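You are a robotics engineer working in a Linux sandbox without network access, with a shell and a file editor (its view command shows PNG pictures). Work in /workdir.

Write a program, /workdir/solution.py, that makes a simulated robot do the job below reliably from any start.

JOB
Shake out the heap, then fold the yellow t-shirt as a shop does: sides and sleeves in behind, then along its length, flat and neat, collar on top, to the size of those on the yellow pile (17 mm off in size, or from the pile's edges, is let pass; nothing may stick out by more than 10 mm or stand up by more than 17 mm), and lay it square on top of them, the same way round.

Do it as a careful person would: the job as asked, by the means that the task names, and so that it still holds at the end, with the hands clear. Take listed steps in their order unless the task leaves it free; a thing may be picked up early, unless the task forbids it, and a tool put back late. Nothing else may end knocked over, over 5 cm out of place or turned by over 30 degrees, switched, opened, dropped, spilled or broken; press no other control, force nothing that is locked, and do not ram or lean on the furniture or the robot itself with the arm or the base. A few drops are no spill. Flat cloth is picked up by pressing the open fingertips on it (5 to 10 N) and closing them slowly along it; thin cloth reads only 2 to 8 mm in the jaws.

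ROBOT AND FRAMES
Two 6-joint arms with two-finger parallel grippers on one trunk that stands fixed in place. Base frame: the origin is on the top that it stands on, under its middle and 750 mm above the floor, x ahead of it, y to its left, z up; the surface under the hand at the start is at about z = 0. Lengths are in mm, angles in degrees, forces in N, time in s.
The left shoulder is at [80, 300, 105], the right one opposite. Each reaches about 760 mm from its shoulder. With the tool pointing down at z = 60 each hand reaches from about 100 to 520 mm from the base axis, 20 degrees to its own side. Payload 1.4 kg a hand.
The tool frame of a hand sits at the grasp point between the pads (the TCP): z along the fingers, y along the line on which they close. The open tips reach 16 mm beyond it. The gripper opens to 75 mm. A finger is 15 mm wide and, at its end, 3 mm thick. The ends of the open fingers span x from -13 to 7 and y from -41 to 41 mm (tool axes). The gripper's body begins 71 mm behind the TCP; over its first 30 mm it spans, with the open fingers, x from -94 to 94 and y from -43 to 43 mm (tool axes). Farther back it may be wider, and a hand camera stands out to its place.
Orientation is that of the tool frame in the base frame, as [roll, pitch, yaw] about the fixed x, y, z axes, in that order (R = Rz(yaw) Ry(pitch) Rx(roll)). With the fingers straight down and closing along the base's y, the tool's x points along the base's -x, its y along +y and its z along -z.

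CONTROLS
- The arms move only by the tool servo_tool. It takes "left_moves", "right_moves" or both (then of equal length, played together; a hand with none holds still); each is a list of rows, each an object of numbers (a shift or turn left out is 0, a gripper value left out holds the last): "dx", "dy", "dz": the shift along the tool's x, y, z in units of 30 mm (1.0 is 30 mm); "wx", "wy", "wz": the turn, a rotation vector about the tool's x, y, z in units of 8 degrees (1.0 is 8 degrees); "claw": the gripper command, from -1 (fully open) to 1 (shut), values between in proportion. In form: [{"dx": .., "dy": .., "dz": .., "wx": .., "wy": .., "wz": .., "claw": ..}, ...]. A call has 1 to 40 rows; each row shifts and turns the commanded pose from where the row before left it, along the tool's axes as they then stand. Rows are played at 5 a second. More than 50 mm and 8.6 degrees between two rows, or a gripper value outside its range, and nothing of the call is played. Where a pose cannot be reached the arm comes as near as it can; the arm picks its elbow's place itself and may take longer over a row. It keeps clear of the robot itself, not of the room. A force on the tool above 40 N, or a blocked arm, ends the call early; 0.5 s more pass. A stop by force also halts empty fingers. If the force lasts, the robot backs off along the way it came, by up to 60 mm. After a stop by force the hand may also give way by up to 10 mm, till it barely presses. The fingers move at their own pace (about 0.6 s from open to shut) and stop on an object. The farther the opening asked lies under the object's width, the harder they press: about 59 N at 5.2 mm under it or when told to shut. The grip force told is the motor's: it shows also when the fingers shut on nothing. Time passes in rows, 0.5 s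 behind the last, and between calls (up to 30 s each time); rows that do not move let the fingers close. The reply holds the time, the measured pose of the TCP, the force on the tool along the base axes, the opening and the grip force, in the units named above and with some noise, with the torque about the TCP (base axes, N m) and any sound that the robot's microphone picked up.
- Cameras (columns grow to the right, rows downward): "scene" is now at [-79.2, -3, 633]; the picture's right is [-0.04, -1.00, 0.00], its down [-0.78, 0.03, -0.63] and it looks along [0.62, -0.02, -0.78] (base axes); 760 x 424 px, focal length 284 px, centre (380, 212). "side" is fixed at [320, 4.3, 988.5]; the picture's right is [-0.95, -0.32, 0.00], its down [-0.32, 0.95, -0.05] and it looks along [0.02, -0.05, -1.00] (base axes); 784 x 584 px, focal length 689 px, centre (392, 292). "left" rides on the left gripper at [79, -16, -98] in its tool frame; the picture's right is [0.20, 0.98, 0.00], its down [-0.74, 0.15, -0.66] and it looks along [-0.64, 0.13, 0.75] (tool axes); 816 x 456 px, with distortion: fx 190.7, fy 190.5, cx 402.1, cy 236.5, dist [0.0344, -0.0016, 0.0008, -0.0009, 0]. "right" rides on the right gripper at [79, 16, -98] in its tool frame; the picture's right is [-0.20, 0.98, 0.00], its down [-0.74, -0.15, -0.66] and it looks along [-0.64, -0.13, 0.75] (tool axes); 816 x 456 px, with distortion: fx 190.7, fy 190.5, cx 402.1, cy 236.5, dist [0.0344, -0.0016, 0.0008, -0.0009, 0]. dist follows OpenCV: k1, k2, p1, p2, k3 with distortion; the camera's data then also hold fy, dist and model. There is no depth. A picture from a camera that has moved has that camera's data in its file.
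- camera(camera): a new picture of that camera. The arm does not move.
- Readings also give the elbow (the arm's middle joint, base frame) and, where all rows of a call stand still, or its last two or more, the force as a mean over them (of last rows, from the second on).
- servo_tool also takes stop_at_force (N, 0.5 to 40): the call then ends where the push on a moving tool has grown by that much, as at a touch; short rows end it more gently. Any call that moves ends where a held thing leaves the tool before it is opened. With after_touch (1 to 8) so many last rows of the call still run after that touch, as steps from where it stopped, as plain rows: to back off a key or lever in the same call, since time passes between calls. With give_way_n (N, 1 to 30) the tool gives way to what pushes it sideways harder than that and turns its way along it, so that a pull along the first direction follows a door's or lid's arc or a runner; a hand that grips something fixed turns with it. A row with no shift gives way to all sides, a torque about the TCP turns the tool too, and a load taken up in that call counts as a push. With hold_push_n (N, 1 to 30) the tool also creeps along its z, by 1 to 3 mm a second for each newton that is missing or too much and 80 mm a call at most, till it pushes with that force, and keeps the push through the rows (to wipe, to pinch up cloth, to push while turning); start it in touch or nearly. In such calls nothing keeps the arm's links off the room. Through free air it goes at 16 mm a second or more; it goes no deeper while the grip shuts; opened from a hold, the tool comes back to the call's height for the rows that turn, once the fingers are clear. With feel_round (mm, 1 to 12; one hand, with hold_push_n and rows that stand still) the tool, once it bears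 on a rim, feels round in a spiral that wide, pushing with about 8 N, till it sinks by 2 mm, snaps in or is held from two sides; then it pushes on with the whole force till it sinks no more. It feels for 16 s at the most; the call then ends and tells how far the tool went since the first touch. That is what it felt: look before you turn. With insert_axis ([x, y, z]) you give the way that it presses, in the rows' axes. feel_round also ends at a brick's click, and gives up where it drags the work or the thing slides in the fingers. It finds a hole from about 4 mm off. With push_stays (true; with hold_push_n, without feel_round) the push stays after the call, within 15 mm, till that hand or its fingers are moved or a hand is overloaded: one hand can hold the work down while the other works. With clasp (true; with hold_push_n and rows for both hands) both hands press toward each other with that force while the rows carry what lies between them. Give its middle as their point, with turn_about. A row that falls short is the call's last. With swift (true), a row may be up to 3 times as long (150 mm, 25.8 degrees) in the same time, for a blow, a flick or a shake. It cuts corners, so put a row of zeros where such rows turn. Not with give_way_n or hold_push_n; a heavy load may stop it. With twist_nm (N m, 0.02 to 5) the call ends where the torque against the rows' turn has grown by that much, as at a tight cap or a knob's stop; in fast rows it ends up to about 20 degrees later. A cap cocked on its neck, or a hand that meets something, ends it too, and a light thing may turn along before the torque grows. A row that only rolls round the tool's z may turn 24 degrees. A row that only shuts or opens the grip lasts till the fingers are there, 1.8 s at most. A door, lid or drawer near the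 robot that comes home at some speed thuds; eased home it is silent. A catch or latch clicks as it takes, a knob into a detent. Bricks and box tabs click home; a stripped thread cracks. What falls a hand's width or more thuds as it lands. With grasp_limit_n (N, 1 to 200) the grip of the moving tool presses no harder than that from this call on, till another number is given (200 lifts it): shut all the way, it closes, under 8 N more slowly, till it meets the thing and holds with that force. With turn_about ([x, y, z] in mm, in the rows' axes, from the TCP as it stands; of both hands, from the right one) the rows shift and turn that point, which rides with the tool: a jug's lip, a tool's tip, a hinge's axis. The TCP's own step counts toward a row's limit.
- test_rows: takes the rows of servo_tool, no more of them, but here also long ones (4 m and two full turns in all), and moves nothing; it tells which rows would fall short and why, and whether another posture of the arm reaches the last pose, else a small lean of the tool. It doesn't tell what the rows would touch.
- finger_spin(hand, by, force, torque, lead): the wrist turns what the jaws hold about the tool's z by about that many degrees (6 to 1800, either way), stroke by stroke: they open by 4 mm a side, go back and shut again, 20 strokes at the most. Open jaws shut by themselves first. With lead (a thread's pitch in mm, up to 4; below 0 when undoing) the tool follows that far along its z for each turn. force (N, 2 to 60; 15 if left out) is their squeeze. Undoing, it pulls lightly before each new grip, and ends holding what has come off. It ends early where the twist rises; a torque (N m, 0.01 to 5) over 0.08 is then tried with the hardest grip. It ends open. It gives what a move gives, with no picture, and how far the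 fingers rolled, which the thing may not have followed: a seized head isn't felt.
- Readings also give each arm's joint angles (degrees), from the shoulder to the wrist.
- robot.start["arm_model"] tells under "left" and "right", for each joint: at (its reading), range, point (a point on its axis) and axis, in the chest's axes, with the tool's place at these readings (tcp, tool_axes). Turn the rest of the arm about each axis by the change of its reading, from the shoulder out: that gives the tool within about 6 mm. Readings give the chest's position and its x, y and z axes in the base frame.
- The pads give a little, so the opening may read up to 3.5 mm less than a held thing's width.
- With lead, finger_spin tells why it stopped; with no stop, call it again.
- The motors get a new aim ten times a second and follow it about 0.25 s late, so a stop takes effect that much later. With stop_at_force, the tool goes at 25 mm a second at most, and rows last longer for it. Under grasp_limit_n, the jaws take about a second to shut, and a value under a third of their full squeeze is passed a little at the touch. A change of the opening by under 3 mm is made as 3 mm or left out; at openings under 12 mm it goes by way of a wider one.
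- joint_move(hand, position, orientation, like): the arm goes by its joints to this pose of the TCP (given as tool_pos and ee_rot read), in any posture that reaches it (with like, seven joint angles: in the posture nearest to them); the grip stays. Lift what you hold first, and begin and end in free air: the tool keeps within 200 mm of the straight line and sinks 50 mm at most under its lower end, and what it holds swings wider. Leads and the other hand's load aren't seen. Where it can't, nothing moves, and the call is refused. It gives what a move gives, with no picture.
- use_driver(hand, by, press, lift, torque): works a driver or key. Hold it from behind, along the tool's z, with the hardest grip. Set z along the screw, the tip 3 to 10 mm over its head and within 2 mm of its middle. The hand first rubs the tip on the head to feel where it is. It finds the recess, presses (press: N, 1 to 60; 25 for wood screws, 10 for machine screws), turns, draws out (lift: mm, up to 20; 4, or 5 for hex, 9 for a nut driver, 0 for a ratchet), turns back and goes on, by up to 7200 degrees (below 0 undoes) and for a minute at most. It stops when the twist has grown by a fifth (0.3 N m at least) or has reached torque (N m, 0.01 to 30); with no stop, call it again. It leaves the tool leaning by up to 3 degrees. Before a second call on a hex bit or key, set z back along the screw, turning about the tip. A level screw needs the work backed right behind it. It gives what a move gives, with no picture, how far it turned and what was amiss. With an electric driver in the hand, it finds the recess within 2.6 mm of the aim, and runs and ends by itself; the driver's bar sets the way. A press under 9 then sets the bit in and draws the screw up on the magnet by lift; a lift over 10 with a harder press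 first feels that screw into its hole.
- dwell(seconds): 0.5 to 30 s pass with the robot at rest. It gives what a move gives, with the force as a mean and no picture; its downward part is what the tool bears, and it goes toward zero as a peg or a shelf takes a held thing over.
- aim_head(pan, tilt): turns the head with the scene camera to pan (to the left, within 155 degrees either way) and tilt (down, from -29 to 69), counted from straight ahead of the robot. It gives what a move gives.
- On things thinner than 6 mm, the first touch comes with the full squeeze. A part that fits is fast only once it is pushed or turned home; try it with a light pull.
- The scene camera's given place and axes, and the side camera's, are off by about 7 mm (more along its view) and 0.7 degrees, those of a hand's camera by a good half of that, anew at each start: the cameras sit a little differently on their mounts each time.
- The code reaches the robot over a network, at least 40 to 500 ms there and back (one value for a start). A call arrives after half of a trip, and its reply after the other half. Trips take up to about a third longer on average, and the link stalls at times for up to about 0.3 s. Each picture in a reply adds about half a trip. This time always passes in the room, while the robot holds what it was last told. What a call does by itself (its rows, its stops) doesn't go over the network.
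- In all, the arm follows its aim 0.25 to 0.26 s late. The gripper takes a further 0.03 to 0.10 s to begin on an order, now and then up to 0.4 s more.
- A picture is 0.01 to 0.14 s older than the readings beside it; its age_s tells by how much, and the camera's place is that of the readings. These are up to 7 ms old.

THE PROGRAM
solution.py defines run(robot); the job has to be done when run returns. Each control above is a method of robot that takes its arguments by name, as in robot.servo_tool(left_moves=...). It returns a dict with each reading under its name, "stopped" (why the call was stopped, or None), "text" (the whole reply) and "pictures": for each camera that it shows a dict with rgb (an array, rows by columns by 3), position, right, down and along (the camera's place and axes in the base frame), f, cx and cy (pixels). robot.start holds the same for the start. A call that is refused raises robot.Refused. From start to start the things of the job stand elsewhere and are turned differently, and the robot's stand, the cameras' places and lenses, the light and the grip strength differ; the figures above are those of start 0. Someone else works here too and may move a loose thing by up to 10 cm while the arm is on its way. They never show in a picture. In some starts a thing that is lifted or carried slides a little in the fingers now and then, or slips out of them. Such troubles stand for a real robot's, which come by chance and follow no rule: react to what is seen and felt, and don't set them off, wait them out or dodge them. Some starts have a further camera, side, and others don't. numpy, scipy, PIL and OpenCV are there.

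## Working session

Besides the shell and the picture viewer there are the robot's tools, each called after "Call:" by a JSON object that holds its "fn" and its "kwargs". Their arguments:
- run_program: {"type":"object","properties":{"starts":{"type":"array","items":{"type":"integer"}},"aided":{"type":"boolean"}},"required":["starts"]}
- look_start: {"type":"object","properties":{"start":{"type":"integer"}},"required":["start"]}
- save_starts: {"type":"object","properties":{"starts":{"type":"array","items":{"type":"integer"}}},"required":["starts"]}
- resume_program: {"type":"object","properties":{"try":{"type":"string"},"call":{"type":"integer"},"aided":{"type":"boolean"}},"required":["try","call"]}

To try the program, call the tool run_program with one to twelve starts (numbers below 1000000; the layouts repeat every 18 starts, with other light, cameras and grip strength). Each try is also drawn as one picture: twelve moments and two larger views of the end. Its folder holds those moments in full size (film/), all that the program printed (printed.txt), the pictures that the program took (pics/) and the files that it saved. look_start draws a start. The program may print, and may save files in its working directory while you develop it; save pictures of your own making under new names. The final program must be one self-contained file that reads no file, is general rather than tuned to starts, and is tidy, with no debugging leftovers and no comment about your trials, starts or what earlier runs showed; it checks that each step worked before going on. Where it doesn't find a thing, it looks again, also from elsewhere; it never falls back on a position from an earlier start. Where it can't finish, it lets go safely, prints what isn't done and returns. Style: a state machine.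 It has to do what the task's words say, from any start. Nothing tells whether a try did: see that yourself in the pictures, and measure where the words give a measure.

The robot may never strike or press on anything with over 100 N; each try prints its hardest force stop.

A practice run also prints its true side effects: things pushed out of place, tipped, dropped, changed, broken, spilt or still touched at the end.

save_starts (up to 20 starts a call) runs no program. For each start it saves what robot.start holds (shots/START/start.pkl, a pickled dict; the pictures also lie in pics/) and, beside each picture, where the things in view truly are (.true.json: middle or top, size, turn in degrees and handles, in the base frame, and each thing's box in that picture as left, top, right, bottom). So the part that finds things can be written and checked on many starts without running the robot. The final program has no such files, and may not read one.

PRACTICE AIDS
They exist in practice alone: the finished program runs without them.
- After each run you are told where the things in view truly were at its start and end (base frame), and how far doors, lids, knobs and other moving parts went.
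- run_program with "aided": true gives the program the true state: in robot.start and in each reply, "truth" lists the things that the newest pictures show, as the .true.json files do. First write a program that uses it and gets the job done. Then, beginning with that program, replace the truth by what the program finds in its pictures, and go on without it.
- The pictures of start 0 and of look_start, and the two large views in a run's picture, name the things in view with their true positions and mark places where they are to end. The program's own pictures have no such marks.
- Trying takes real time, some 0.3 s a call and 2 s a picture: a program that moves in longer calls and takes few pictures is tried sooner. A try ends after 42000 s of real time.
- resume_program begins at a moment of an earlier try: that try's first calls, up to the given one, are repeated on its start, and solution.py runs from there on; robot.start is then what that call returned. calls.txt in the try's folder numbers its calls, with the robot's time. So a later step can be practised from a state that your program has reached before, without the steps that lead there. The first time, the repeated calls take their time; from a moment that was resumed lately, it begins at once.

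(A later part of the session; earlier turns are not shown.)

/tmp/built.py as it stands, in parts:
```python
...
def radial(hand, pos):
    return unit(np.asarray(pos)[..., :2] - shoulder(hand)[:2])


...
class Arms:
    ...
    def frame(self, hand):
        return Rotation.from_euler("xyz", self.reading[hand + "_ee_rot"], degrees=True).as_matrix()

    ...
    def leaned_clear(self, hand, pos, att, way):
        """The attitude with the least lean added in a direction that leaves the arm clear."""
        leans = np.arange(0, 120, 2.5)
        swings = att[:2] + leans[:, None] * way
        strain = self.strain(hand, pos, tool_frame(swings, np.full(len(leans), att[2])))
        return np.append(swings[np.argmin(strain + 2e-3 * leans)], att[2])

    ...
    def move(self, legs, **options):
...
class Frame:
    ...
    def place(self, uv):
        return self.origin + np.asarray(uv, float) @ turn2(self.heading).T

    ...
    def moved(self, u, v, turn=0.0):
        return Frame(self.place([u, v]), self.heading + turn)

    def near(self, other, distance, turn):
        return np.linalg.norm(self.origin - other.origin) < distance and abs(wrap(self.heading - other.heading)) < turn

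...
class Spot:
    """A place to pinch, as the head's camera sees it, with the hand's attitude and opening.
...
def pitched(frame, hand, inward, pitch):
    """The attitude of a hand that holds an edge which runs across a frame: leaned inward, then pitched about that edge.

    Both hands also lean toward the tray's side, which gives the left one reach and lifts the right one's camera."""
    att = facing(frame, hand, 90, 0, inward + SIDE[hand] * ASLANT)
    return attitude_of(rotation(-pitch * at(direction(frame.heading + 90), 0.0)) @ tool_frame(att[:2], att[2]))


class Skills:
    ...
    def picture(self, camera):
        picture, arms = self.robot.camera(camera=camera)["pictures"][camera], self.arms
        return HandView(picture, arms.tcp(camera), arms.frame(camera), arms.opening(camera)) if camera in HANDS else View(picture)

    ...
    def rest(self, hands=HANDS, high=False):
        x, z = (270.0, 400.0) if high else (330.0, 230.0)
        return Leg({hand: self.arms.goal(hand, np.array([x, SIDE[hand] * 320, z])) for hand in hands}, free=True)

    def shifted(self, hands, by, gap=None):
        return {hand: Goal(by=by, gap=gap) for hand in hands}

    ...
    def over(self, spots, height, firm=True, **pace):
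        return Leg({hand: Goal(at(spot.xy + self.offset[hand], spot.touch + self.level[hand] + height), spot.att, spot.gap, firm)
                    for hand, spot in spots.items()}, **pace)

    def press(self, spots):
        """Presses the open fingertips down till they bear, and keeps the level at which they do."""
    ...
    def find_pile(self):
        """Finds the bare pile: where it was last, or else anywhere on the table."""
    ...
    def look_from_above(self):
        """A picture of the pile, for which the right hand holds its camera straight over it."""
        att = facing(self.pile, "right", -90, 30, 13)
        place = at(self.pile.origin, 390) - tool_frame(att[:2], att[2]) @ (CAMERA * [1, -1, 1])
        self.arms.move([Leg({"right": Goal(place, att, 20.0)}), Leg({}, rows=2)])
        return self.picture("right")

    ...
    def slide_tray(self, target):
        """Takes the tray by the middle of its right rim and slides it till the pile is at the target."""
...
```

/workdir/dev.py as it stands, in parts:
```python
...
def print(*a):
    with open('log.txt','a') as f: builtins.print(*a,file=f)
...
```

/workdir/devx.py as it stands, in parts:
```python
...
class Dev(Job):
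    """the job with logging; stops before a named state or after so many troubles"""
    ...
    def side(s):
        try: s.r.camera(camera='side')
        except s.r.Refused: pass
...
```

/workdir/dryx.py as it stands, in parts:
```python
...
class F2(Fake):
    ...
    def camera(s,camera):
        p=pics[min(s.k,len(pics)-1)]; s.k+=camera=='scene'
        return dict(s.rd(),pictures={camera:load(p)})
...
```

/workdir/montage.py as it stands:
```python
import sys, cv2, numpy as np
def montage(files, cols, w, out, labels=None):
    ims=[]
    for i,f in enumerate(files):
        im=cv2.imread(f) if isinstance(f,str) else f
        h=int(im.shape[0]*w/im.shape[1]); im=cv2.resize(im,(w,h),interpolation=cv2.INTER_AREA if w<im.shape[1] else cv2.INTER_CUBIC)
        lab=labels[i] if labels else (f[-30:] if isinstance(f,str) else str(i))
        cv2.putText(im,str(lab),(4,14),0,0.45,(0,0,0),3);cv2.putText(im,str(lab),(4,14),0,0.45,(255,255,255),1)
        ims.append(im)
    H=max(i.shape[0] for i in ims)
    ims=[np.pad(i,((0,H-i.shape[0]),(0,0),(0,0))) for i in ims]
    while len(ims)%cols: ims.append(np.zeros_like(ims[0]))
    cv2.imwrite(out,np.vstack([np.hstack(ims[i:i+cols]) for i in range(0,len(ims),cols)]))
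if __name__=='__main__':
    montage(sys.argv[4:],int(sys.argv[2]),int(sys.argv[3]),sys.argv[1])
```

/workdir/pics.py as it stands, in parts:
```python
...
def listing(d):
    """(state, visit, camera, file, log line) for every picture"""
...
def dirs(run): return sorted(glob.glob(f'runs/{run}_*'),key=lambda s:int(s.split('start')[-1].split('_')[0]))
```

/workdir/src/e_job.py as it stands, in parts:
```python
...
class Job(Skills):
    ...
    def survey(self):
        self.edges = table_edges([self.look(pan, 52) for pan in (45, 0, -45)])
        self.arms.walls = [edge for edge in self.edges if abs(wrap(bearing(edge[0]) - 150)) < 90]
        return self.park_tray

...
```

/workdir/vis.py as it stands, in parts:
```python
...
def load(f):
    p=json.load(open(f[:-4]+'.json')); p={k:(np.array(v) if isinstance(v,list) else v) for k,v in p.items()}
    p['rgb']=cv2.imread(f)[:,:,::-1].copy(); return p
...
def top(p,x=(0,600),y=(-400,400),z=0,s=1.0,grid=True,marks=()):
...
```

```bash
cd /workdir && ls runs | tail -30 | tr '\n' ' '; grep -h "TRUTH\|^= " runs/062_start170/log.txt | tail -40 | cut -c1-700; cat vis.py pics.py
```

```text
055_start155 056_start153 057_start153 058_start153 059_start153 060_start153 061_start156 061_start157 061_start159 061_start160 061_start161 061_start162 061_start163 061_start164 061_start165 061_start166 061_start167 061_start168 062_start169 062_start170 062_start171 062_start172 062_start173 062_start174 062_start175 062_start176 062_start177 062_start178 062_start179 062_start180 = fold_side t=210.4 #89
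= fold_length t=233.5 #97
    TRUTH {"name": "yellow t-shirt", "centre": [372.0, 4.0, 8.0], "corners": [[148.0, 90.0, 9.0], [142.0, -82.0, 10.0], [542.0, -84.0, 13.0], [561.0, 97.0, 6.0]], "top_z": 41.0, "own_corners": [[145.0, -27.0, 24.0], [152.0, 32.0, 15.0], [501.0, -12.0, 14.0], [505.0, -28.0, 17.0]], "lies_open": 0.53, "neck": [561.0, 12.0, 1.0]}
    TRUTH {"name": "folded yellow t-shirt", "centre": [338.0, -446.0, 35.0], "size": [189.0, 229.0, 21.0], "yaw": 96.0, "tilt": 0, "foot_top_z": [25.0, 46.0]}
    TRUTH {"name": "folded yellow t-shirt", "centre": [334.0, -445.0, 14.0], "size": [189.0, 229.0, 21.0], "yaw": 95.0, "tilt": 0, "foot_top_z": [2.0, 26.0]}
    TRUTH {"name": "stock tray", "centre": [337.0, -443.0, 11.0], "size": [230.0, 280.0, 22.0], "yaw": 96.0, "tilt": 0, "foot_top_z": [0.0, 22.0]}
=   strip [441, 91, 1] [143, -1] [[89, -87], [91, -91], [94, -93], [95, -94]]
=   corners [[367, 95], [350, -99]] across [66, -65]
=   corners [[366, 99], [351, -100]] across [66, -65]
= flatten t=270.3 #113
= check_folded t=289.2 #119
    TRUTH {"name": "yellow t-shirt", "centre": [395.0, 3.0, 12.0], "corners": [[301.0, 98.0, 12.0], [303.0, -89.0, 21.0], [509.0, -74.0, 7.0], [490.0, 102.0, 7.0]], "top_z": 37.0, "own_corners": [[509.0, -29.0, 5.0], [502.0, 30.0, 5.0], [433.0, -15.0, 10.0], [438.0, -27.0, 11.0]], "lies_open": 0.28, "neck": [493.0, 8.0, 2.0]}
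    TRUTH {"name": "folded yellow t-shirt", "centre": [338.0, -446.0, 35.0], "size": [189.0, 229.0, 21.0], "yaw": 96.0, "tilt": 0, "foot_top_z": [25.0, 46.0]}
    TRUTH {"name": "folded yellow t-shirt", "centre": [334.0, -445.0, 14.0], "size": [189.0, 229.0, 21.0], "yaw": 95.0, "tilt": 0, "foot_top_z": [2.0, 26.0]}
    TRUTH {"name": "stock tray", "centre": [337.0, -443.0, 11.0], "size": [230.0, 280.0, 22.0], "yaw": 96.0, "tilt": 0, "foot_top_z": [0.0, 22.0]}
=   bundle [207, 189, 180] [407, 3] misfit [-17, 3] bulge 4
= fetch_tray t=289.2 #121
= fetch_tray t=309.4 #131
= sight_pile t=313.5 #134
= stack t=343.6 #146
=   fold end [-108, 73]
=   fold end [-102, -73]
=   across [76, -74]
= check_stack t=377.6 #158
    TRUTH {"name": "yellow t-shirt", "centre": [407.0, -221.0, 58.0], "corners": [[284.0, -135.0, 49.0], [307.0, -311.0, 68.0], [502.0, -310.0, 64.0], [497.0, -120.0, 49.0]], "top_z": 81.0, "own_corners": [[316.0, -296.0, 53.0], [324.0, -144.0, 51.0], [354.0, -230.0, 51.0], [357.0, -255.0, 64.0]], "lies_open": 0.29, "neck": [291.0, -221.0, 47.0]}
    TRUTH {"name": "folded yellow t-shirt", "centre": [394.0, -234.0, 35.0], "size": [189.0, 229.0, 21.0], "yaw": 90.0, "tilt": 0, "foot_top_z": [25.0, 46.0]}
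    TRUTH {"name": "folded yellow t-shirt", "centre": [392.0, -228.0, 14.0], "size": [189.0, 229.0, 21.0], "yaw": 88.0, "tilt": 0, "foot_top_z": [2.0, 26.0]}
    TRUTH {"name": "stock tray", "centre": [391.0, -225.0, 11.0], "size": [230.0, 280.0, 22.0], "yaw": 90.0, "tilt": 0, "foot_top_z": [0.0, 22.0]}
=   stacked bare [222, 179] print [-12, 1] over [6, 4, 6, 4, 6, 12, -10] bulge 5
= return_tray t=386.3 #162
    TRUTH {"name": "yellow t-shirt", "centre": [407.0, -221.0, 58.0], "corners": [[284.0, -135.0, 49.0], [307.0, -311.0, 68.0], [502.0, -310.0, 64.0], [497.0, -120.0, 49.0]], "top_z": 81.0, "own_corners": [[316.0, -296.0, 53.0], [324.0, -144.0, 51.0], [354.0, -230.0, 51.0], [357.0, -255.0, 64.0]], "lies_open": 0.29, "neck": [291.0, -221.0, 47.0]}
    TRUTH {"name": "folded yellow t-shirt", "centre": [394.0, -234.0, 35.0], "size": [189.0, 229.0, 21.0], "yaw": 90.0, "tilt": 0, "foot_top_z": [25.0, 46.0]}
    TRUTH {"name": "folded yellow t-shirt", "centre": [392.0, -228.0, 14.0], "size": [189.0, 229.0, 21.0], "yaw": 88.0, "tilt": 0, "foot_top_z": [2.0, 26.0]}
    TRUTH {"name": "stock tray", "centre": [391.0, -225.0, 11.0], "size": [230.0, 280.0, 22.0], "yaw": 90.0, "tilt": 0, "foot_top_z": [0.0, 22.0]}
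= return_tray t=404.0 #172
    TRUTH {"name": "yellow t-shirt", "centre": [342.0, -435.0, 58.0], "corners": [[211.0, -360.0, 49.0], [250.0, -534.0, 68.0], [446.0, -514.0, 64.0], [422.0, -326.0, 49.0]], "top_z": 81.0, "own_corners": [[258.0, -519.0, 53.0], [252.0, -366.0, 51.0], [290.0, -449.0, 51.0], [295.0, -474.0, 63.0]], "lies_open": 0.29, "neck": [226.0, -446.0, 47.0]}
    TRUTH {"name": "folded yellow t-shirt", "centre": [330.0, -450.0, 35.0], "size": [189.0, 229.0, 21.0], "yaw": 96.0, "tilt": 0, "foot_top_z": [25.0, 46.0]}
    TRUTH {"name": "folded yellow t-shirt", "centre": [326.0, -448.0, 14.0], "size": [189.0, 229.0, 21.0], "yaw": 94.0, "tilt": 0, "foot_top_z": [2.0, 26.0]}
    TRUTH {"name": "stock tray", "centre": [326.0, -441.0, 11.0], "size": [230.0, 280.0, 22.0], "yaw": 96.0, "tilt": 0, "foot_top_z": [0.0, 22.0]}
= END t=408.5 real 4107
import numpy as np, cv2, json, glob
def load(f):
    p=json.load(open(f[:-4]+'.json')); p={k:(np.array(v) if isinstance(v,list) else v) for k,v in p.items()}
    p['rgb']=cv2.imread(f)[:,:,::-1].copy(); return p
def project(p,P):
    d=np.asarray(P,float)-p['position']; z=d@p['along']; z=np.where(z>1,z,np.nan)
    x=d@p['right']/z; y=d@p['down']/z
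    if 'dist' in p:
        k1,k2,p1,p2,k3=p['dist']; r2=x*x+y*y; s=1+k1*r2+k2*r2*r2
        s=np.where(r2<9,s,np.nan)
        x,y=x*s+2*p1*x*y+p2*(r2+2*x*x), y*s+p1*(r2+2*y*y)+2*p2*x*y
    return np.stack([p['cx']+p['f']*x,p['cy']+p.get('fy',p['f'])*y],-1)
def top(p,x=(0,600),y=(-400,400),z=0,s=1.0,grid=True,marks=()):
    X,Y=np.meshgrid(np.arange(x[1],x[0],-s),np.arange(y[1],y[0],-s),indexing='ij')
    uv=np.nan_to_num(project(p,np.stack([X,Y,np.full_like(X,z,dtype=float)],-1)),nan=-100).astype(np.float32)
    im=cv2.remap(p['rgb'][:,:,::-1],uv[...,0],uv[...,1],cv2.INTER_CUBIC)
    if grid:
        for gx in range(int(np.ceil(x[0]/100))*100,x[1]+1,100):
            for gy in range(int(np.ceil(y[0]/100))*100,y[1]+1,100):
                cv2.drawMarker(im,(int((y[1]-gy)/s),int((x[1]-gx)/s)),(255,255,255) if gy else (255,255,0),0,7)
    for m in marks: cv2.circle(im,(int((y[1]-m[1])/s),int((x[1]-m[0])/s)),3,(255,0,255),-1)
    return im
"""pictures of a run by state: usage pics.py RUN STATE CAMERA which(last/first/all) [starts] [max]"""
import sys,glob,re,cv2,numpy as np
from montage import montage
from vis import load,top
def listing(d):
    """(state, visit, camera, file, log line) for every picture"""
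    txt=open(d+'/log.txt').read()
    files={c:sorted(glob.glob(d+f'/pics/*_{c}.png')) for c in ('scene','side','left','right')}
    files={c:f[max(len(f)-txt.count('] camera '+c),0):] for c,f in files.items()}
    out=[]; state=None; visit=0
    for l in open(d+'/log.txt'):
        m=re.match(r'= (\w+) t=',l)
        if m: state=m[1]; visit+=1
        m=re.search(r'\] camera (\w+)',l)
        if m and files[m[1]]: out.append((state,visit,m[1],files[m[1]].pop(0),l))
    return out
def dirs(run): return sorted(glob.glob(f'runs/{run}_*'),key=lambda s:int(s.split('start')[-1].split('_')[0]))
```

```bash
cd /workdir && ls runs/062_start170 runs/062_start170/film; cat stackv.py; python - <<'E'
from pics import *
for l in listing('runs/062_start170')[-12:]: print(l[:4])
E
```

```text
runs/062_start170:
calls.txt
film
film.png
log.txt
pics
printed.txt
solution.py

runs/062_start170/film:
00_0s.png
01_30s.png
02_47s.png
03_75s.png
04_106s.png
05_148s.png
06_177s.png
07_235s.png
08_295s.png
09_346s.png
10_386s.png
11_409s.png
"""stackv.py RUN [starts]: the pile before and after the lay, from above"""
import sys; from pics import *
ims=[];lab=[]
for d in dirs(sys.argv[1]):
    n=d.split('start')[-1]
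    if len(sys.argv)>2 and n not in sys.argv[2].split(','): continue
    A=listing(d)
    f=lambda st,c:[e[3] for e in A if e[0]==st and e[2]==c]
    if not f('check_stack','right'): continue
    box=((220,560),(-400,-60))
    sd=f('check_stack','side'); pre=f('check_folded','side')
    ims+=[top(load(pre[-1]),(230,570),(-170,170),20,0.8) if pre else top(load(f('check_folded','scene')[-1]),(230,570),(-170,170),20,0.8),
          top(load(f('sight_pile','right')[0]),*box,46,0.8) if f('sight_pile','right') else np.zeros((425,425,3),np.uint8),
          top(load(f('check_stack','right')[-1]),*box,62,0.8), top(load(sd[-1]),*box,62,0.8) if sd else np.zeros((425,425,3),np.uint8)]
    lab+=[n+' packet','bare','stacked','side']
montage([np.clip(i*1.2,0,255).astype(np.uint8) for i in ims],4,425,'v/a.png',lab)
('sight_pile', 22, 'right', 'runs/062_start170/pics/163_right.png')
('sight_pile', 22, 'left', 'runs/062_start170/pics/168_left.png')
('stack', 23, 'scene', 'runs/062_start170/pics/172_scene.png')
('stack', 23, 'left', 'runs/062_start170/pics/174_left.png')
('stack', 23, 'right', 'runs/062_start170/pics/175_right.png')
('stack', 23, 'side', 'runs/062_start170/pics/180_side.png')
('stack', 23, 'side', 'runs/062_start170/pics/182_side.png')
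('check_stack', 24, 'side', 'runs/062_start170/pics/184_side.png')
('check_stack', 24, 'right', 'runs/062_start170/pics/186_right.png')
('return_tray', 25, 'scene', 'runs/062_start170/pics/191_scene.png')
('return_tray', 25, 'right', 'runs/062_start170/pics/193_right.png')
('return_tray', 26, 'scene', 'runs/062_start170/pics/201_scene.png')
```

```bash
cd /workdir && python stackv.py 062
```

```text
(no output)
```

View /workdir/v/a.png

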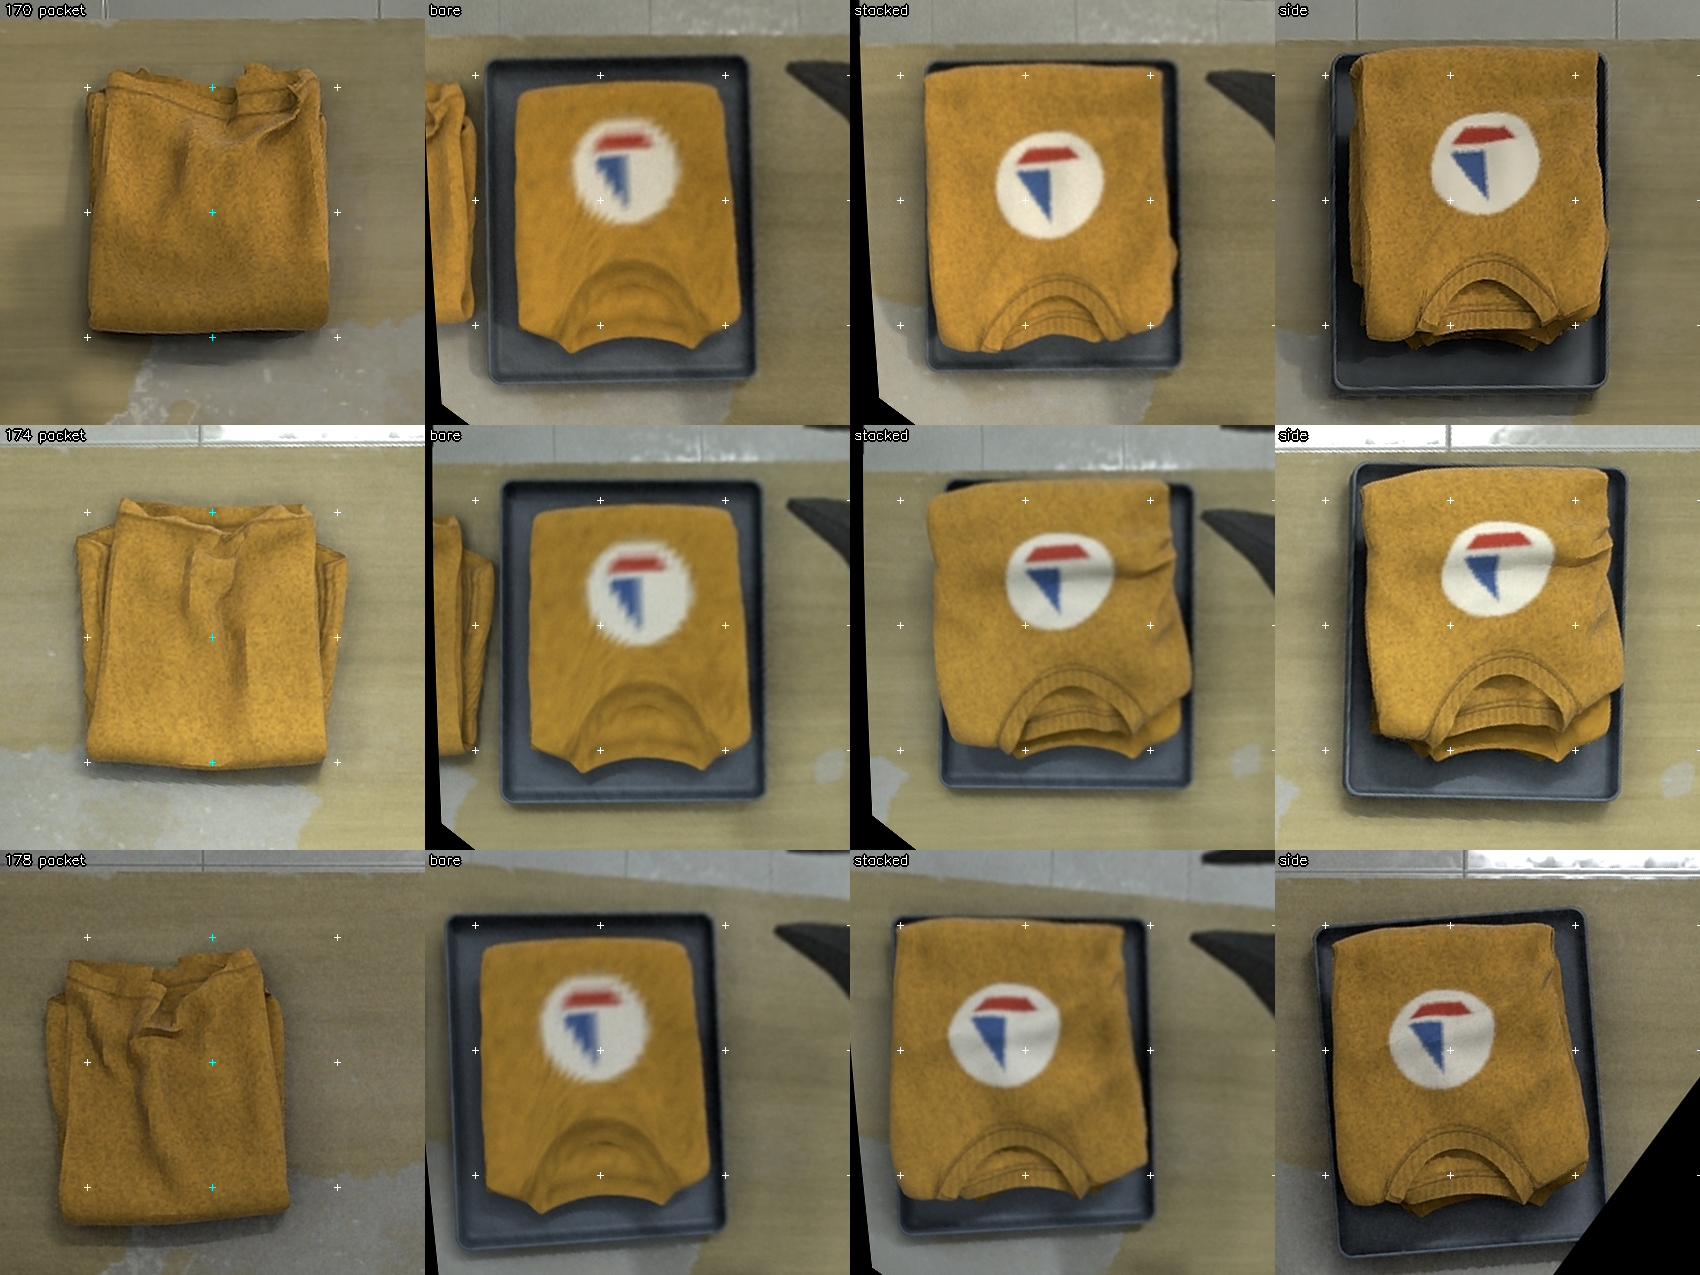

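```bash
cd /workdir && ls shots | wc -l && ls shots/$(ls shots | head -1) shots/$(ls shots | head -1)/pics && python - <<'E'
import json,glob
f=glob.glob('/workdir/shots/0/pics/*scene.true.json')[0]
print(open(f).read()[:1800])
E
```

```text
56
shots/0:
pics
start.pkl

shots/0/pics:
000_left.json
000_left.png
000_left.true.json
000_right.json
000_right.png
000_right.true.json
000_scene.json
000_scene.png
000_scene.true.json
000_side.json
000_side.png
000_side.true.json
{"time_s": 0.0, "things": [{"name": "yellow t-shirt", "centre": [381.0, 74.0, 33.0], "corners": [[281.0, 60.0, 38.0], [436.0, -22.0, 3.0], [488.0, 85.0, 2.0], [403.0, 170.0, 3.0]], "top_z": 106.0, "own_corners": [[393.0, 96.0, 1.0], [394.0, 44.0, 2.0], [430.0, -3.0, 1.0], [323.0, 112.0, 1.0]], "lies_open": 0.18, "neck": [388.0, 49.0, 69.0], "box": [310, 192, 379, 251]}, {"name": "folded yellow t-shirt", "centre": [365.0, -352.0, 35.0], "size": [189.0, 229.0, 21.0], "yaw": 111.0, "tilt": 0, "foot_top_z": [25.0, 46.0], "box": [457, 182, 540, 258]}, {"name": "folded yellow t-shirt", "centre": [362.0, -348.0, 14.0], "size": [189.0, 229.0, 21.0], "yaw": 109.0, "tilt": 0, "foot_top_z": [2.0, 26.0], "box": [454, 201, 535, 262]}, {"name": "stock tray", "centre": [364.0, -349.0, 11.0], "size": [230.0, 280.0, 22.0], "yaw": 110.0, "tilt": 0, "foot_top_z": [0.0, 22.0], "box": [439, 177, 540, 283]}]}
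```

```bash
cd /workdir && cat > solution.py <<'E'
exec(open('/workdir/devx.py').read())
@guarded
def run(robot):
    j=Dev(robot); j.survey(); found=j.find_pile()[1]
    j.pile_size = np.array([found.length, found.width]) + ROUNDED_EDGES
    for _ in range(2):
        target=j.work.moved(*BESIDE)
        if j.pile.near(target,20,8): break
        j.slide_tray(target); j.find_pile()
    scene,pile=j.find_pile(); j.side()
    out={'scene':scene.picture,'truth':j.r.truth,'pile':(pile.frame.origin,pile.frame.heading)}
    out['above']=j.look_from_above().picture
    middle=pile.shape.marks[:,0].mean()
    for hand in HANDS[::-1]:
        xy, focus = pile.frame.place([[middle + 10, SIDE[hand] * 56], [middle, SIDE[hand] * 18]])
        att = j.arms.leaned_clear(hand, at(xy, PILE_TOP + 50), pitched(pile.frame, hand, 30, 10), radial(hand, xy))
        spots = {hand: Spot(xy, att, 0.0, (PILE_TOP,), PILE_TOP - 2, focus, np.zeros(3))}
        j.arms.move([j.over(spots, HOVER + 45, False, free=True), j.over(spots, HOVER)])
        o={'hover':j.picture('scene').picture,'hover_pose':(j.arms.tcp(hand),j.arms.frame(hand)),'hand':j.picture(hand).picture}
        j.press(spots)
        o.update(scene=j.picture('scene').picture,pose=(j.arms.tcp(hand),j.arms.frame(hand)),cmd=j.arms.pos[hand].copy(),level=j.level[hand],xy=xy,focus=focus,hand2=j.picture(hand).picture)
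        try: o['side']=j.r.camera(camera='side')['pictures']['side']
        except robot.Refused: pass
        out[hand]=o
        j.arms.move([Leg(j.shifted(spots, 90 * UP)), j.rest(spots)])
    out['truth2']=j.r.truth
    pickle.dump(out,open('out.pkl','wb'))
E
```

```text
(no output)
```

Call:
{"fn": "run_program", "kwargs": {"starts": [169,173,177,170,171,172,174,175,176,178,179,180], "aided": true}}

```text
start 169: the program ran to its end; ended at 44 s after 36 calls; force stops 0; side effects: rs tray was pushed out of place; picture: runs/063_start169/film.png
truly, at the start (base frame, mm): yellow t-shirt middle [318.0, -63.0, 33.0], its own corners (two of the hem, then the upper outer ends) [[333.0, -43.0, 1.0], [326.0, -94.0, 2.0], [356.0, -146.0, 1.0], [266.0, -17.0, 1.0]], the middle of its top edge [322.0, -90.0, 69.0], 18% lying open; folded yellow t-shirt middle [293.0, -483.0, 35.0], turned 95.0 degrees; folded yellow t-shirt middle [289.0, -481.0, 14.0], turned 94.0 degrees; stock tray middle [293.0, -480.0, 11.0], turned 94.0 degrees
truly, at the end (base frame, mm): yellow t-shirt middle [273.0, 17.0, 31.0], its own corners (two of the hem, then the upper outer ends) [[280.0, 22.0, 1.0], [302.0, 2.0, 1.0], [334.0, 17.0, 7.0], [228.0, 10.0, 1.0]], the middle of its top edge [291.0, 5.0, 69.0], 17% lying open; folded yellow t-shirt middle [396.0, -192.0, 35.0], turned 179.0 degrees; folded yellow t-shirt middle [390.0, -194.0, 14.0], turned 178.0 degrees; stock tray middle [393.0, -193.0, 11.0], turned 179.0 degrees

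start 173: the program ran to its end; ended at 56 s after 42 calls; force stops 0; side effects: rs tray was pushed out of place; picture: runs/063_start173/film.png
truly, at the start (base frame, mm): yellow t-shirt middle [364.0, 56.0, 33.0], its own corners (two of the hem, then the upper outer ends) [[382.0, 74.0, 1.0], [367.0, 24.0, 2.0], [389.0, -32.0, 1.0], [320.0, 110.0, 1.0]], the middle of its top edge [364.0, 30.0, 69.0], 18% lying open; folded yellow t-shirt middle [317.0, -203.0, 35.0], turned 65.0 degrees; folded yellow t-shirt middle [320.0, -203.0, 14.0], turned 64.0 degrees; stock tray middle [318.0, -201.0, 11.0], turned 65.0 degrees
truly, at the end (base frame, mm): yellow t-shirt middle [364.0, 56.0, 33.0], its own corners (two of the hem, then the upper outer ends) [[382.0, 74.0, 1.0], [367.0, 24.0, 2.0], [389.0, -32.0, 1.0], [320.0, 110.0, 1.0]], the middle of its top edge [364.0, 30.0, 69.0], 18% lying open; folded yellow t-shirt middle [389.0, -221.0, 35.0], turned 90.0 degrees; folded yellow t-shirt middle [388.0, -215.0, 14.0], turned 88.0 degrees; stock tray middle [389.0, -217.0, 11.0], turned 89.0 degrees

start 177: the program ran to its end; ended at 64 s after 41 calls; force stops 0; side effects: rs tray was pushed out of place; picture: runs/063_start177/film.png
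truly, at the start (base frame, mm): yellow t-shirt middle [335.0, 71.0, 33.0], its own corners (two of the hem, then the upper outer ends) [[356.0, 85.0, 1.0], [331.0, 39.0, 2.0], [340.0, -20.0, 1.0], [303.0, 132.0, 1.0]], the middle of its top edge [328.0, 45.0, 69.0], 18% lying open; folded yellow t-shirt middle [286.0, -261.0, 35.0], turned 74.0 degrees; folded yellow t-shirt middle [287.0, -254.0, 14.0], turned 72.0 degrees; stock tray middle [286.0, -258.0, 11.0], turned 73.0 degrees
truly, at the end (base frame, mm): yellow t-shirt middle [335.0, 71.0, 33.0], its own corners (two of the hem, then the upper outer ends) [[356.0, 85.0, 1.0], [331.0, 39.0, 2.0], [340.0, -20.0, 1.0], [303.0, 132.0, 1.0]], the middle of its top edge [328.0, 45.0, 69.0], 18% lying open; folded yellow t-shirt middle [375.0, -219.0, 35.0], turned 89.0 degrees; folded yellow t-shirt middle [374.0, -212.0, 14.0], turned 88.0 degrees; stock tray middle [375.0, -215.0, 11.0], turned 90.0 degrees

start 170: the program ran to its end; ended at 70 s after 42 calls; force stops 0; side effects: rs tray was pushed out of place; picture: runs/063_start170/film.png
truly, at the start (base frame, mm): yellow t-shirt middle [366.0, -66.0, 33.0], its own corners (two of the hem, then the upper outer ends) [[378.0, -44.0, 1.0], [378.0, -96.0, 2.0], [414.0, -143.0, 1.0], [309.0, -27.0, 1.0]], the middle of its top edge [373.0, -91.0, 69.0], 18% lying open; folded yellow t-shirt middle [338.0, -446.0, 35.0], turned 96.0 degrees; folded yellow t-shirt middle [334.0, -445.0, 14.0], turned 95.0 degrees; stock tray middle [337.0, -443.0, 11.0], turned 96.0 degrees
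truly, at the end (base frame, mm): yellow t-shirt middle [364.0, -39.0, 33.0], its own corners (two of the hem, then the upper outer ends) [[370.0, -33.0, 1.0], [381.0, -69.0, 2.0], [426.0, -82.0, 4.0], [306.0, -14.0, 1.0]], the middle of its top edge [374.0, -61.0, 69.0], 17% lying open; folded yellow t-shirt middle [395.0, -218.0, 35.0], turned 90.0 degrees; folded yellow t-shirt middle [394.0, -212.0, 14.0], turned 89.0 degrees; stock tray middle [395.0, -213.0, 11.0], turned 89.0 degrees

start 171: the program ran to its end; ended at 72 s after 56 calls; force stops 0; side effects: rs tray was pushed out of place; picture: runs/063_start171/film.png
truly, at the start (base frame, mm): yellow t-shirt middle [366.0, -91.0, 33.0], its own corners (two of the hem, then the upper outer ends) [[386.0, -76.0, 1.0], [365.0, -124.0, 2.0], [380.0, -182.0, 1.0], [329.0, -33.0, 1.0]], the middle of its top edge [362.0, -118.0, 69.0], 18% lying open; folded yellow t-shirt middle [294.0, -420.0, 35.0], turned 78.0 degrees; folded yellow t-shirt middle [295.0, -410.0, 14.0], turned 76.0 degrees; stock tray middle [294.0, -417.0, 11.0], turned 77.0 degrees
truly, at the end (base frame, mm): yellow t-shirt middle [311.0, 16.0, 31.0], its own corners (two of the hem, then the upper outer ends) [[329.0, 19.0, 2.0], [324.0, -20.0, 5.0], [290.0, -62.0, 23.0], [279.0, 37.0, 1.0]], the middle of its top edge [321.0, -2.0, 67.0], 18% lying open; folded yellow t-shirt middle [431.0, -189.0, 35.0], turned -174.0 degrees; folded yellow t-shirt middle [429.0, -193.0, 14.0], turned -176.0 degrees; stock tray middle [431.0, -190.0, 11.0], turned -177.0 degrees

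start 172: the program ran to its end; ended at 65 s after 40 calls; force stops 0; side effects: rs tray was pushed out of place; picture: runs/063_start172/film.png
truly, at the start (base frame, mm): yellow t-shirt middle [346.0, 422.0, 33.0], its own corners (two of the hem, then the upper outer ends) [[352.0, 446.0, 1.0], [364.0, 396.0, 2.0], [410.0, 357.0, 1.0], [282.0, 447.0, 1.0]], the middle of its top edge [358.0, 399.0, 69.0], 18% lying open; folded yellow t-shirt middle [351.0, -31.0, 35.0], turned 71.0 degrees; folded yellow t-shirt middle [353.0, -27.0, 14.0], turned 69.0 degrees; stock tray middle [352.0, -28.0, 11.0], turned 70.0 degrees
truly, at the end (base frame, mm): yellow t-shirt middle [346.0, 422.0, 33.0], its own corners (two of the hem, then the upper outer ends) [[352.0, 446.0, 1.0], [364.0, 396.0, 2.0], [410.0, 357.0, 1.0], [282.0, 447.0, 1.0]], the middle of its top edge [358.0, 399.0, 69.0], 18% lying open; folded yellow t-shirt middle [386.0, -199.0, 35.0], turned 92.0 degrees; folded yellow t-shirt middle [382.0, -195.0, 14.0], turned 91.0 degrees; stock tray middle [385.0, -194.0, 11.0], turned 92.0 degrees

start 174: the program ran to its end; ended at 58 s after 41 calls; force stops 0; side effects: none; picture: runs/063_start174/film.png
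truly, at the start (base frame, mm): yellow t-shirt middle [409.0, 231.0, 33.0], its own corners (two of the hem, then the upper outer ends) [[415.0, 255.0, 1.0], [429.0, 205.0, 2.0], [477.0, 169.0, 1.0], [344.0, 253.0, 1.0]], the middle of its top edge [423.0, 208.0, 69.0], 18% lying open; folded yellow t-shirt middle [370.0, -207.0, 35.0], turned 85.0 degrees; folded yellow t-shirt middle [369.0, -198.0, 14.0], turned 84.0 degrees; stock tray middle [370.0, -204.0, 11.0], turned 85.0 degrees
truly, at the end (base frame, mm): yellow t-shirt middle [409.0, 231.0, 33.0], its own corners (two of the hem, then the upper outer ends) [[415.0, 255.0, 1.0], [429.0, 205.0, 2.0], [477.0, 169.0, 1.0], [344.0, 253.0, 1.0]], the middle of its top edge [423.0, 208.0, 69.0], 18% lying open; folded yellow t-shirt middle [391.0, -225.0, 35.0], turned 90.0 degrees; folded yellow t-shirt middle [389.0, -219.0, 14.0], turned 89.0 degrees; stock tray middle [391.0, -221.0, 11.0], turned 90.0 degrees

start 175: the program ran to its end; ended at 38 s after 27 calls; force stops 0; side effects: rs tray was pushed out of place; picture: runs/063_start175/film.png
truly, at the start (base frame, mm): yellow t-shirt middle [319.0, -73.0, 33.0], its own corners (two of the hem, then the upper outer ends) [[336.0, -55.0, 1.0], [323.0, -105.0, 2.0], [345.0, -160.0, 1.0], [274.0, -20.0, 1.0]], the middle of its top edge [319.0, -99.0, 69.0], 18% lying open; folded yellow t-shirt middle [309.0, -438.0, 35.0], turned 102.0 degrees; folded yellow t-shirt middle [305.0, -438.0, 14.0], turned 100.0 degrees; stock tray middle [308.0, -435.0, 11.0], turned 101.0 degrees
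truly, at the end (base frame, mm): yellow t-shirt middle [326.0, -14.0, 33.0], its own corners (two of the hem, then the upper outer ends) [[330.0, -12.0, 1.0], [347.0, -46.0, 2.0], [381.0, -52.0, 5.0], [272.0, 5.0, 1.0]], the middle of its top edge [337.0, -33.0, 69.0], 16% lying open; folded yellow t-shirt middle [378.0, -189.0, 35.0], turned 93.0 degrees; folded yellow t-shirt middle [375.0, -186.0, 14.0], turned 91.0 degrees; stock tray middle [402.0, -183.0, 11.0], turned 88.0 degrees

start 176: the program ran to its end; ended at 59 s after 43 calls; force stops 0; side effects: rs tray was pushed out of place; picture: runs/063_start176/film.png
truly, at the start (base frame, mm): yellow t-shirt middle [216.0, 92.0, 33.0], its own corners (two of the hem, then the upper outer ends) [[210.0, 117.0, 1.0], [246.0, 79.0, 2.0], [305.0, 69.0, 1.0], [148.0, 82.0, 1.0]], the middle of its top edge [239.0, 78.0, 69.0], 18% lying open; folded yellow t-shirt middle [516.0, -195.0, 35.0], turned 126.0 degrees; folded yellow t-shirt middle [508.0, -186.0, 14.0], turned 125.0 degrees; stock tray middle [514.0, -193.0, 11.0], turned 126.0 degrees
truly, at the end (base frame, mm): yellow t-shirt middle [216.0, 92.0, 33.0], its own corners (two of the hem, then the upper outer ends) [[210.0, 117.0, 1.0], [246.0, 79.0, 2.0], [305.0, 69.0, 1.0], [148.0, 82.0, 1.0]], the middle of its top edge [239.0, 78.0, 69.0], 18% lying open; folded yellow t-shirt middle [396.0, -224.0, 35.0], turned 90.0 degrees; folded yellow t-shirt middle [399.0, -218.0, 14.0], turned 89.0 degrees; stock tray middle [395.0, -220.0, 11.0], turned 90.0 degrees

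start 178: the program ran to its end; ended at 33 s after 21 calls; force stops 0; side effects: rs tray was pushed out of place; picture: runs/063_start178/film.png
truly, at the start (base frame, mm): yellow t-shirt middle [390.0, -102.0, 33.0], its own corners (two of the hem, then the upper outer ends) [[402.0, -80.0, 1.0], [402.0, -132.0, 2.0], [437.0, -180.0, 1.0], [334.0, -62.0, 1.0]], the middle of its top edge [397.0, -128.0, 69.0], 18% lying open; folded yellow t-shirt middle [321.0, -454.0, 35.0], turned 114.0 degrees; folded yellow t-shirt middle [318.0, -448.0, 14.0], turned 112.0 degrees; stock tray middle [320.0, -451.0, 11.0], turned 113.0 degrees
truly, at the end (base frame, mm): yellow t-shirt middle [393.0, -42.0, 32.0], its own corners (two of the hem, then the upper outer ends) [[396.0, -37.0, 1.0], [417.0, -68.0, 2.0], [463.0, -76.0, 1.0], [330.0, -30.0, 1.0]], the middle of its top edge [409.0, -63.0, 67.0], 17% lying open; folded yellow t-shirt middle [377.0, -216.0, 35.0], turned 96.0 degrees; folded yellow t-shirt middle [373.0, -214.0, 14.0], turned 94.0 degrees; stock tray middle [377.0, -212.0, 11.0], turned 95.0 degrees

start 179: the program ran to its end; ended at 68 s after 42 calls; force stops 0; side effects: rs tray was pushed out of place; picture: runs/063_start179/film.png
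truly, at the start (base frame, mm): yellow t-shirt middle [327.0, 85.0, 33.0], its own corners (two of the hem, then the upper outer ends) [[347.0, 100.0, 1.0], [326.0, 52.0, 2.0], [338.0, -6.0, 1.0], [292.0, 144.0, 1.0]], the middle of its top edge [323.0, 59.0, 69.0], 18% lying open; folded yellow t-shirt middle [299.0, -328.0, 35.0], turned 115.0 degrees; folded yellow t-shirt middle [296.0, -321.0, 14.0], turned 113.0 degrees; stock tray middle [298.0, -325.0, 11.0], turned 114.0 degrees
truly, at the end (base frame, mm): yellow t-shirt middle [327.0, 85.0, 33.0], its own corners (two of the hem, then the upper outer ends) [[347.0, 100.0, 1.0], [326.0, 52.0, 2.0], [338.0, -6.0, 1.0], [292.0, 144.0, 1.0]], the middle of its top edge [323.0, 59.0, 69.0], 18% lying open; folded yellow t-shirt middle [396.0, -220.0, 35.0], turned 88.0 degrees; folded yellow t-shirt middle [394.0, -213.0, 14.0], turned 87.0 degrees; stock tray middle [395.0, -216.0, 11.0], turned 88.0 degrees

start 180: the program ran to its end; ended at 52 s after 41 calls; force stops 0; side effects: rs tray was pushed out of place; picture: runs/063_start180/film.png
truly, at the start (base frame, mm): yellow t-shirt middle [381.0, 74.0, 33.0], its own corners (two of the hem, then the upper outer ends) [[393.0, 96.0, 1.0], [394.0, 44.0, 2.0], [430.0, -3.0, 1.0], [323.0, 112.0, 1.0]], the middle of its top edge [388.0, 49.0, 69.0], 18% lying open; folded yellow t-shirt middle [365.0, -352.0, 35.0], turned 111.0 degrees; folded yellow t-shirt middle [362.0, -348.0, 14.0], turned 109.0 degrees; stock tray middle [364.0, -349.0, 11.0], turned 110.0 degrees
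truly, at the end (base frame, mm): yellow t-shirt middle [381.0, 74.0, 33.0], its own corners (two of the hem, then the upper outer ends) [[393.0, 96.0, 1.0], [394.0, 44.0, 2.0], [430.0, -3.0, 1.0], [323.0, 112.0, 1.0]], the middle of its top edge [388.0, 49.0, 69.0], 18% lying open; folded yellow t-shirt middle [406.0, -229.0, 35.0], turned 88.0 degrees; folded yellow t-shirt middle [405.0, -222.0, 14.0], turned 87.0 degrees; stock tray middle [406.0, -225.0, 11.0], turned 87.0 degrees
```

```bash
cd /workdir && cat > /tmp/tipv.py <<'E'
import sys; sys.path.insert(0,'/workdir')
exec(open('/workdir/devx.py').read())
from pics import dirs; from vis import top; from montage import montage
ims=[];lab=[]
for d in dirs('063'):
    if not os.path.exists(d+'/out.pkl'): print(d,'none'); continue
    o=pickle.load(open(d+'/out.pkl','rb')); n=d.split('start')[-1]
    for h in HANDS:
        p=o[h]['scene']; p={k:(np.array(v) if isinstance(v,(list,tuple)) else v) for k,v in p.items() if v is not None}
        tcp,fr=o[h]['pose']; tip=tcp+TIP*fr[:,2]
        ims.append(top(p,(tip[0]-70,tip[0]+70),(tip[1]-70,tip[1]+70),46,0.5,False,[tip])); lab.append(f"{n} {h[0]} lv{o[h]['level']:.0f}")
montage([np.clip(i*1.2,0,255).astype(np.uint8) for i in ims],6,280,'v/a.png',lab)
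E
python /tmp/tipv.py
```

```text
runs/063_start169 none
runs/063_start175 none
runs/063_start178 none
```

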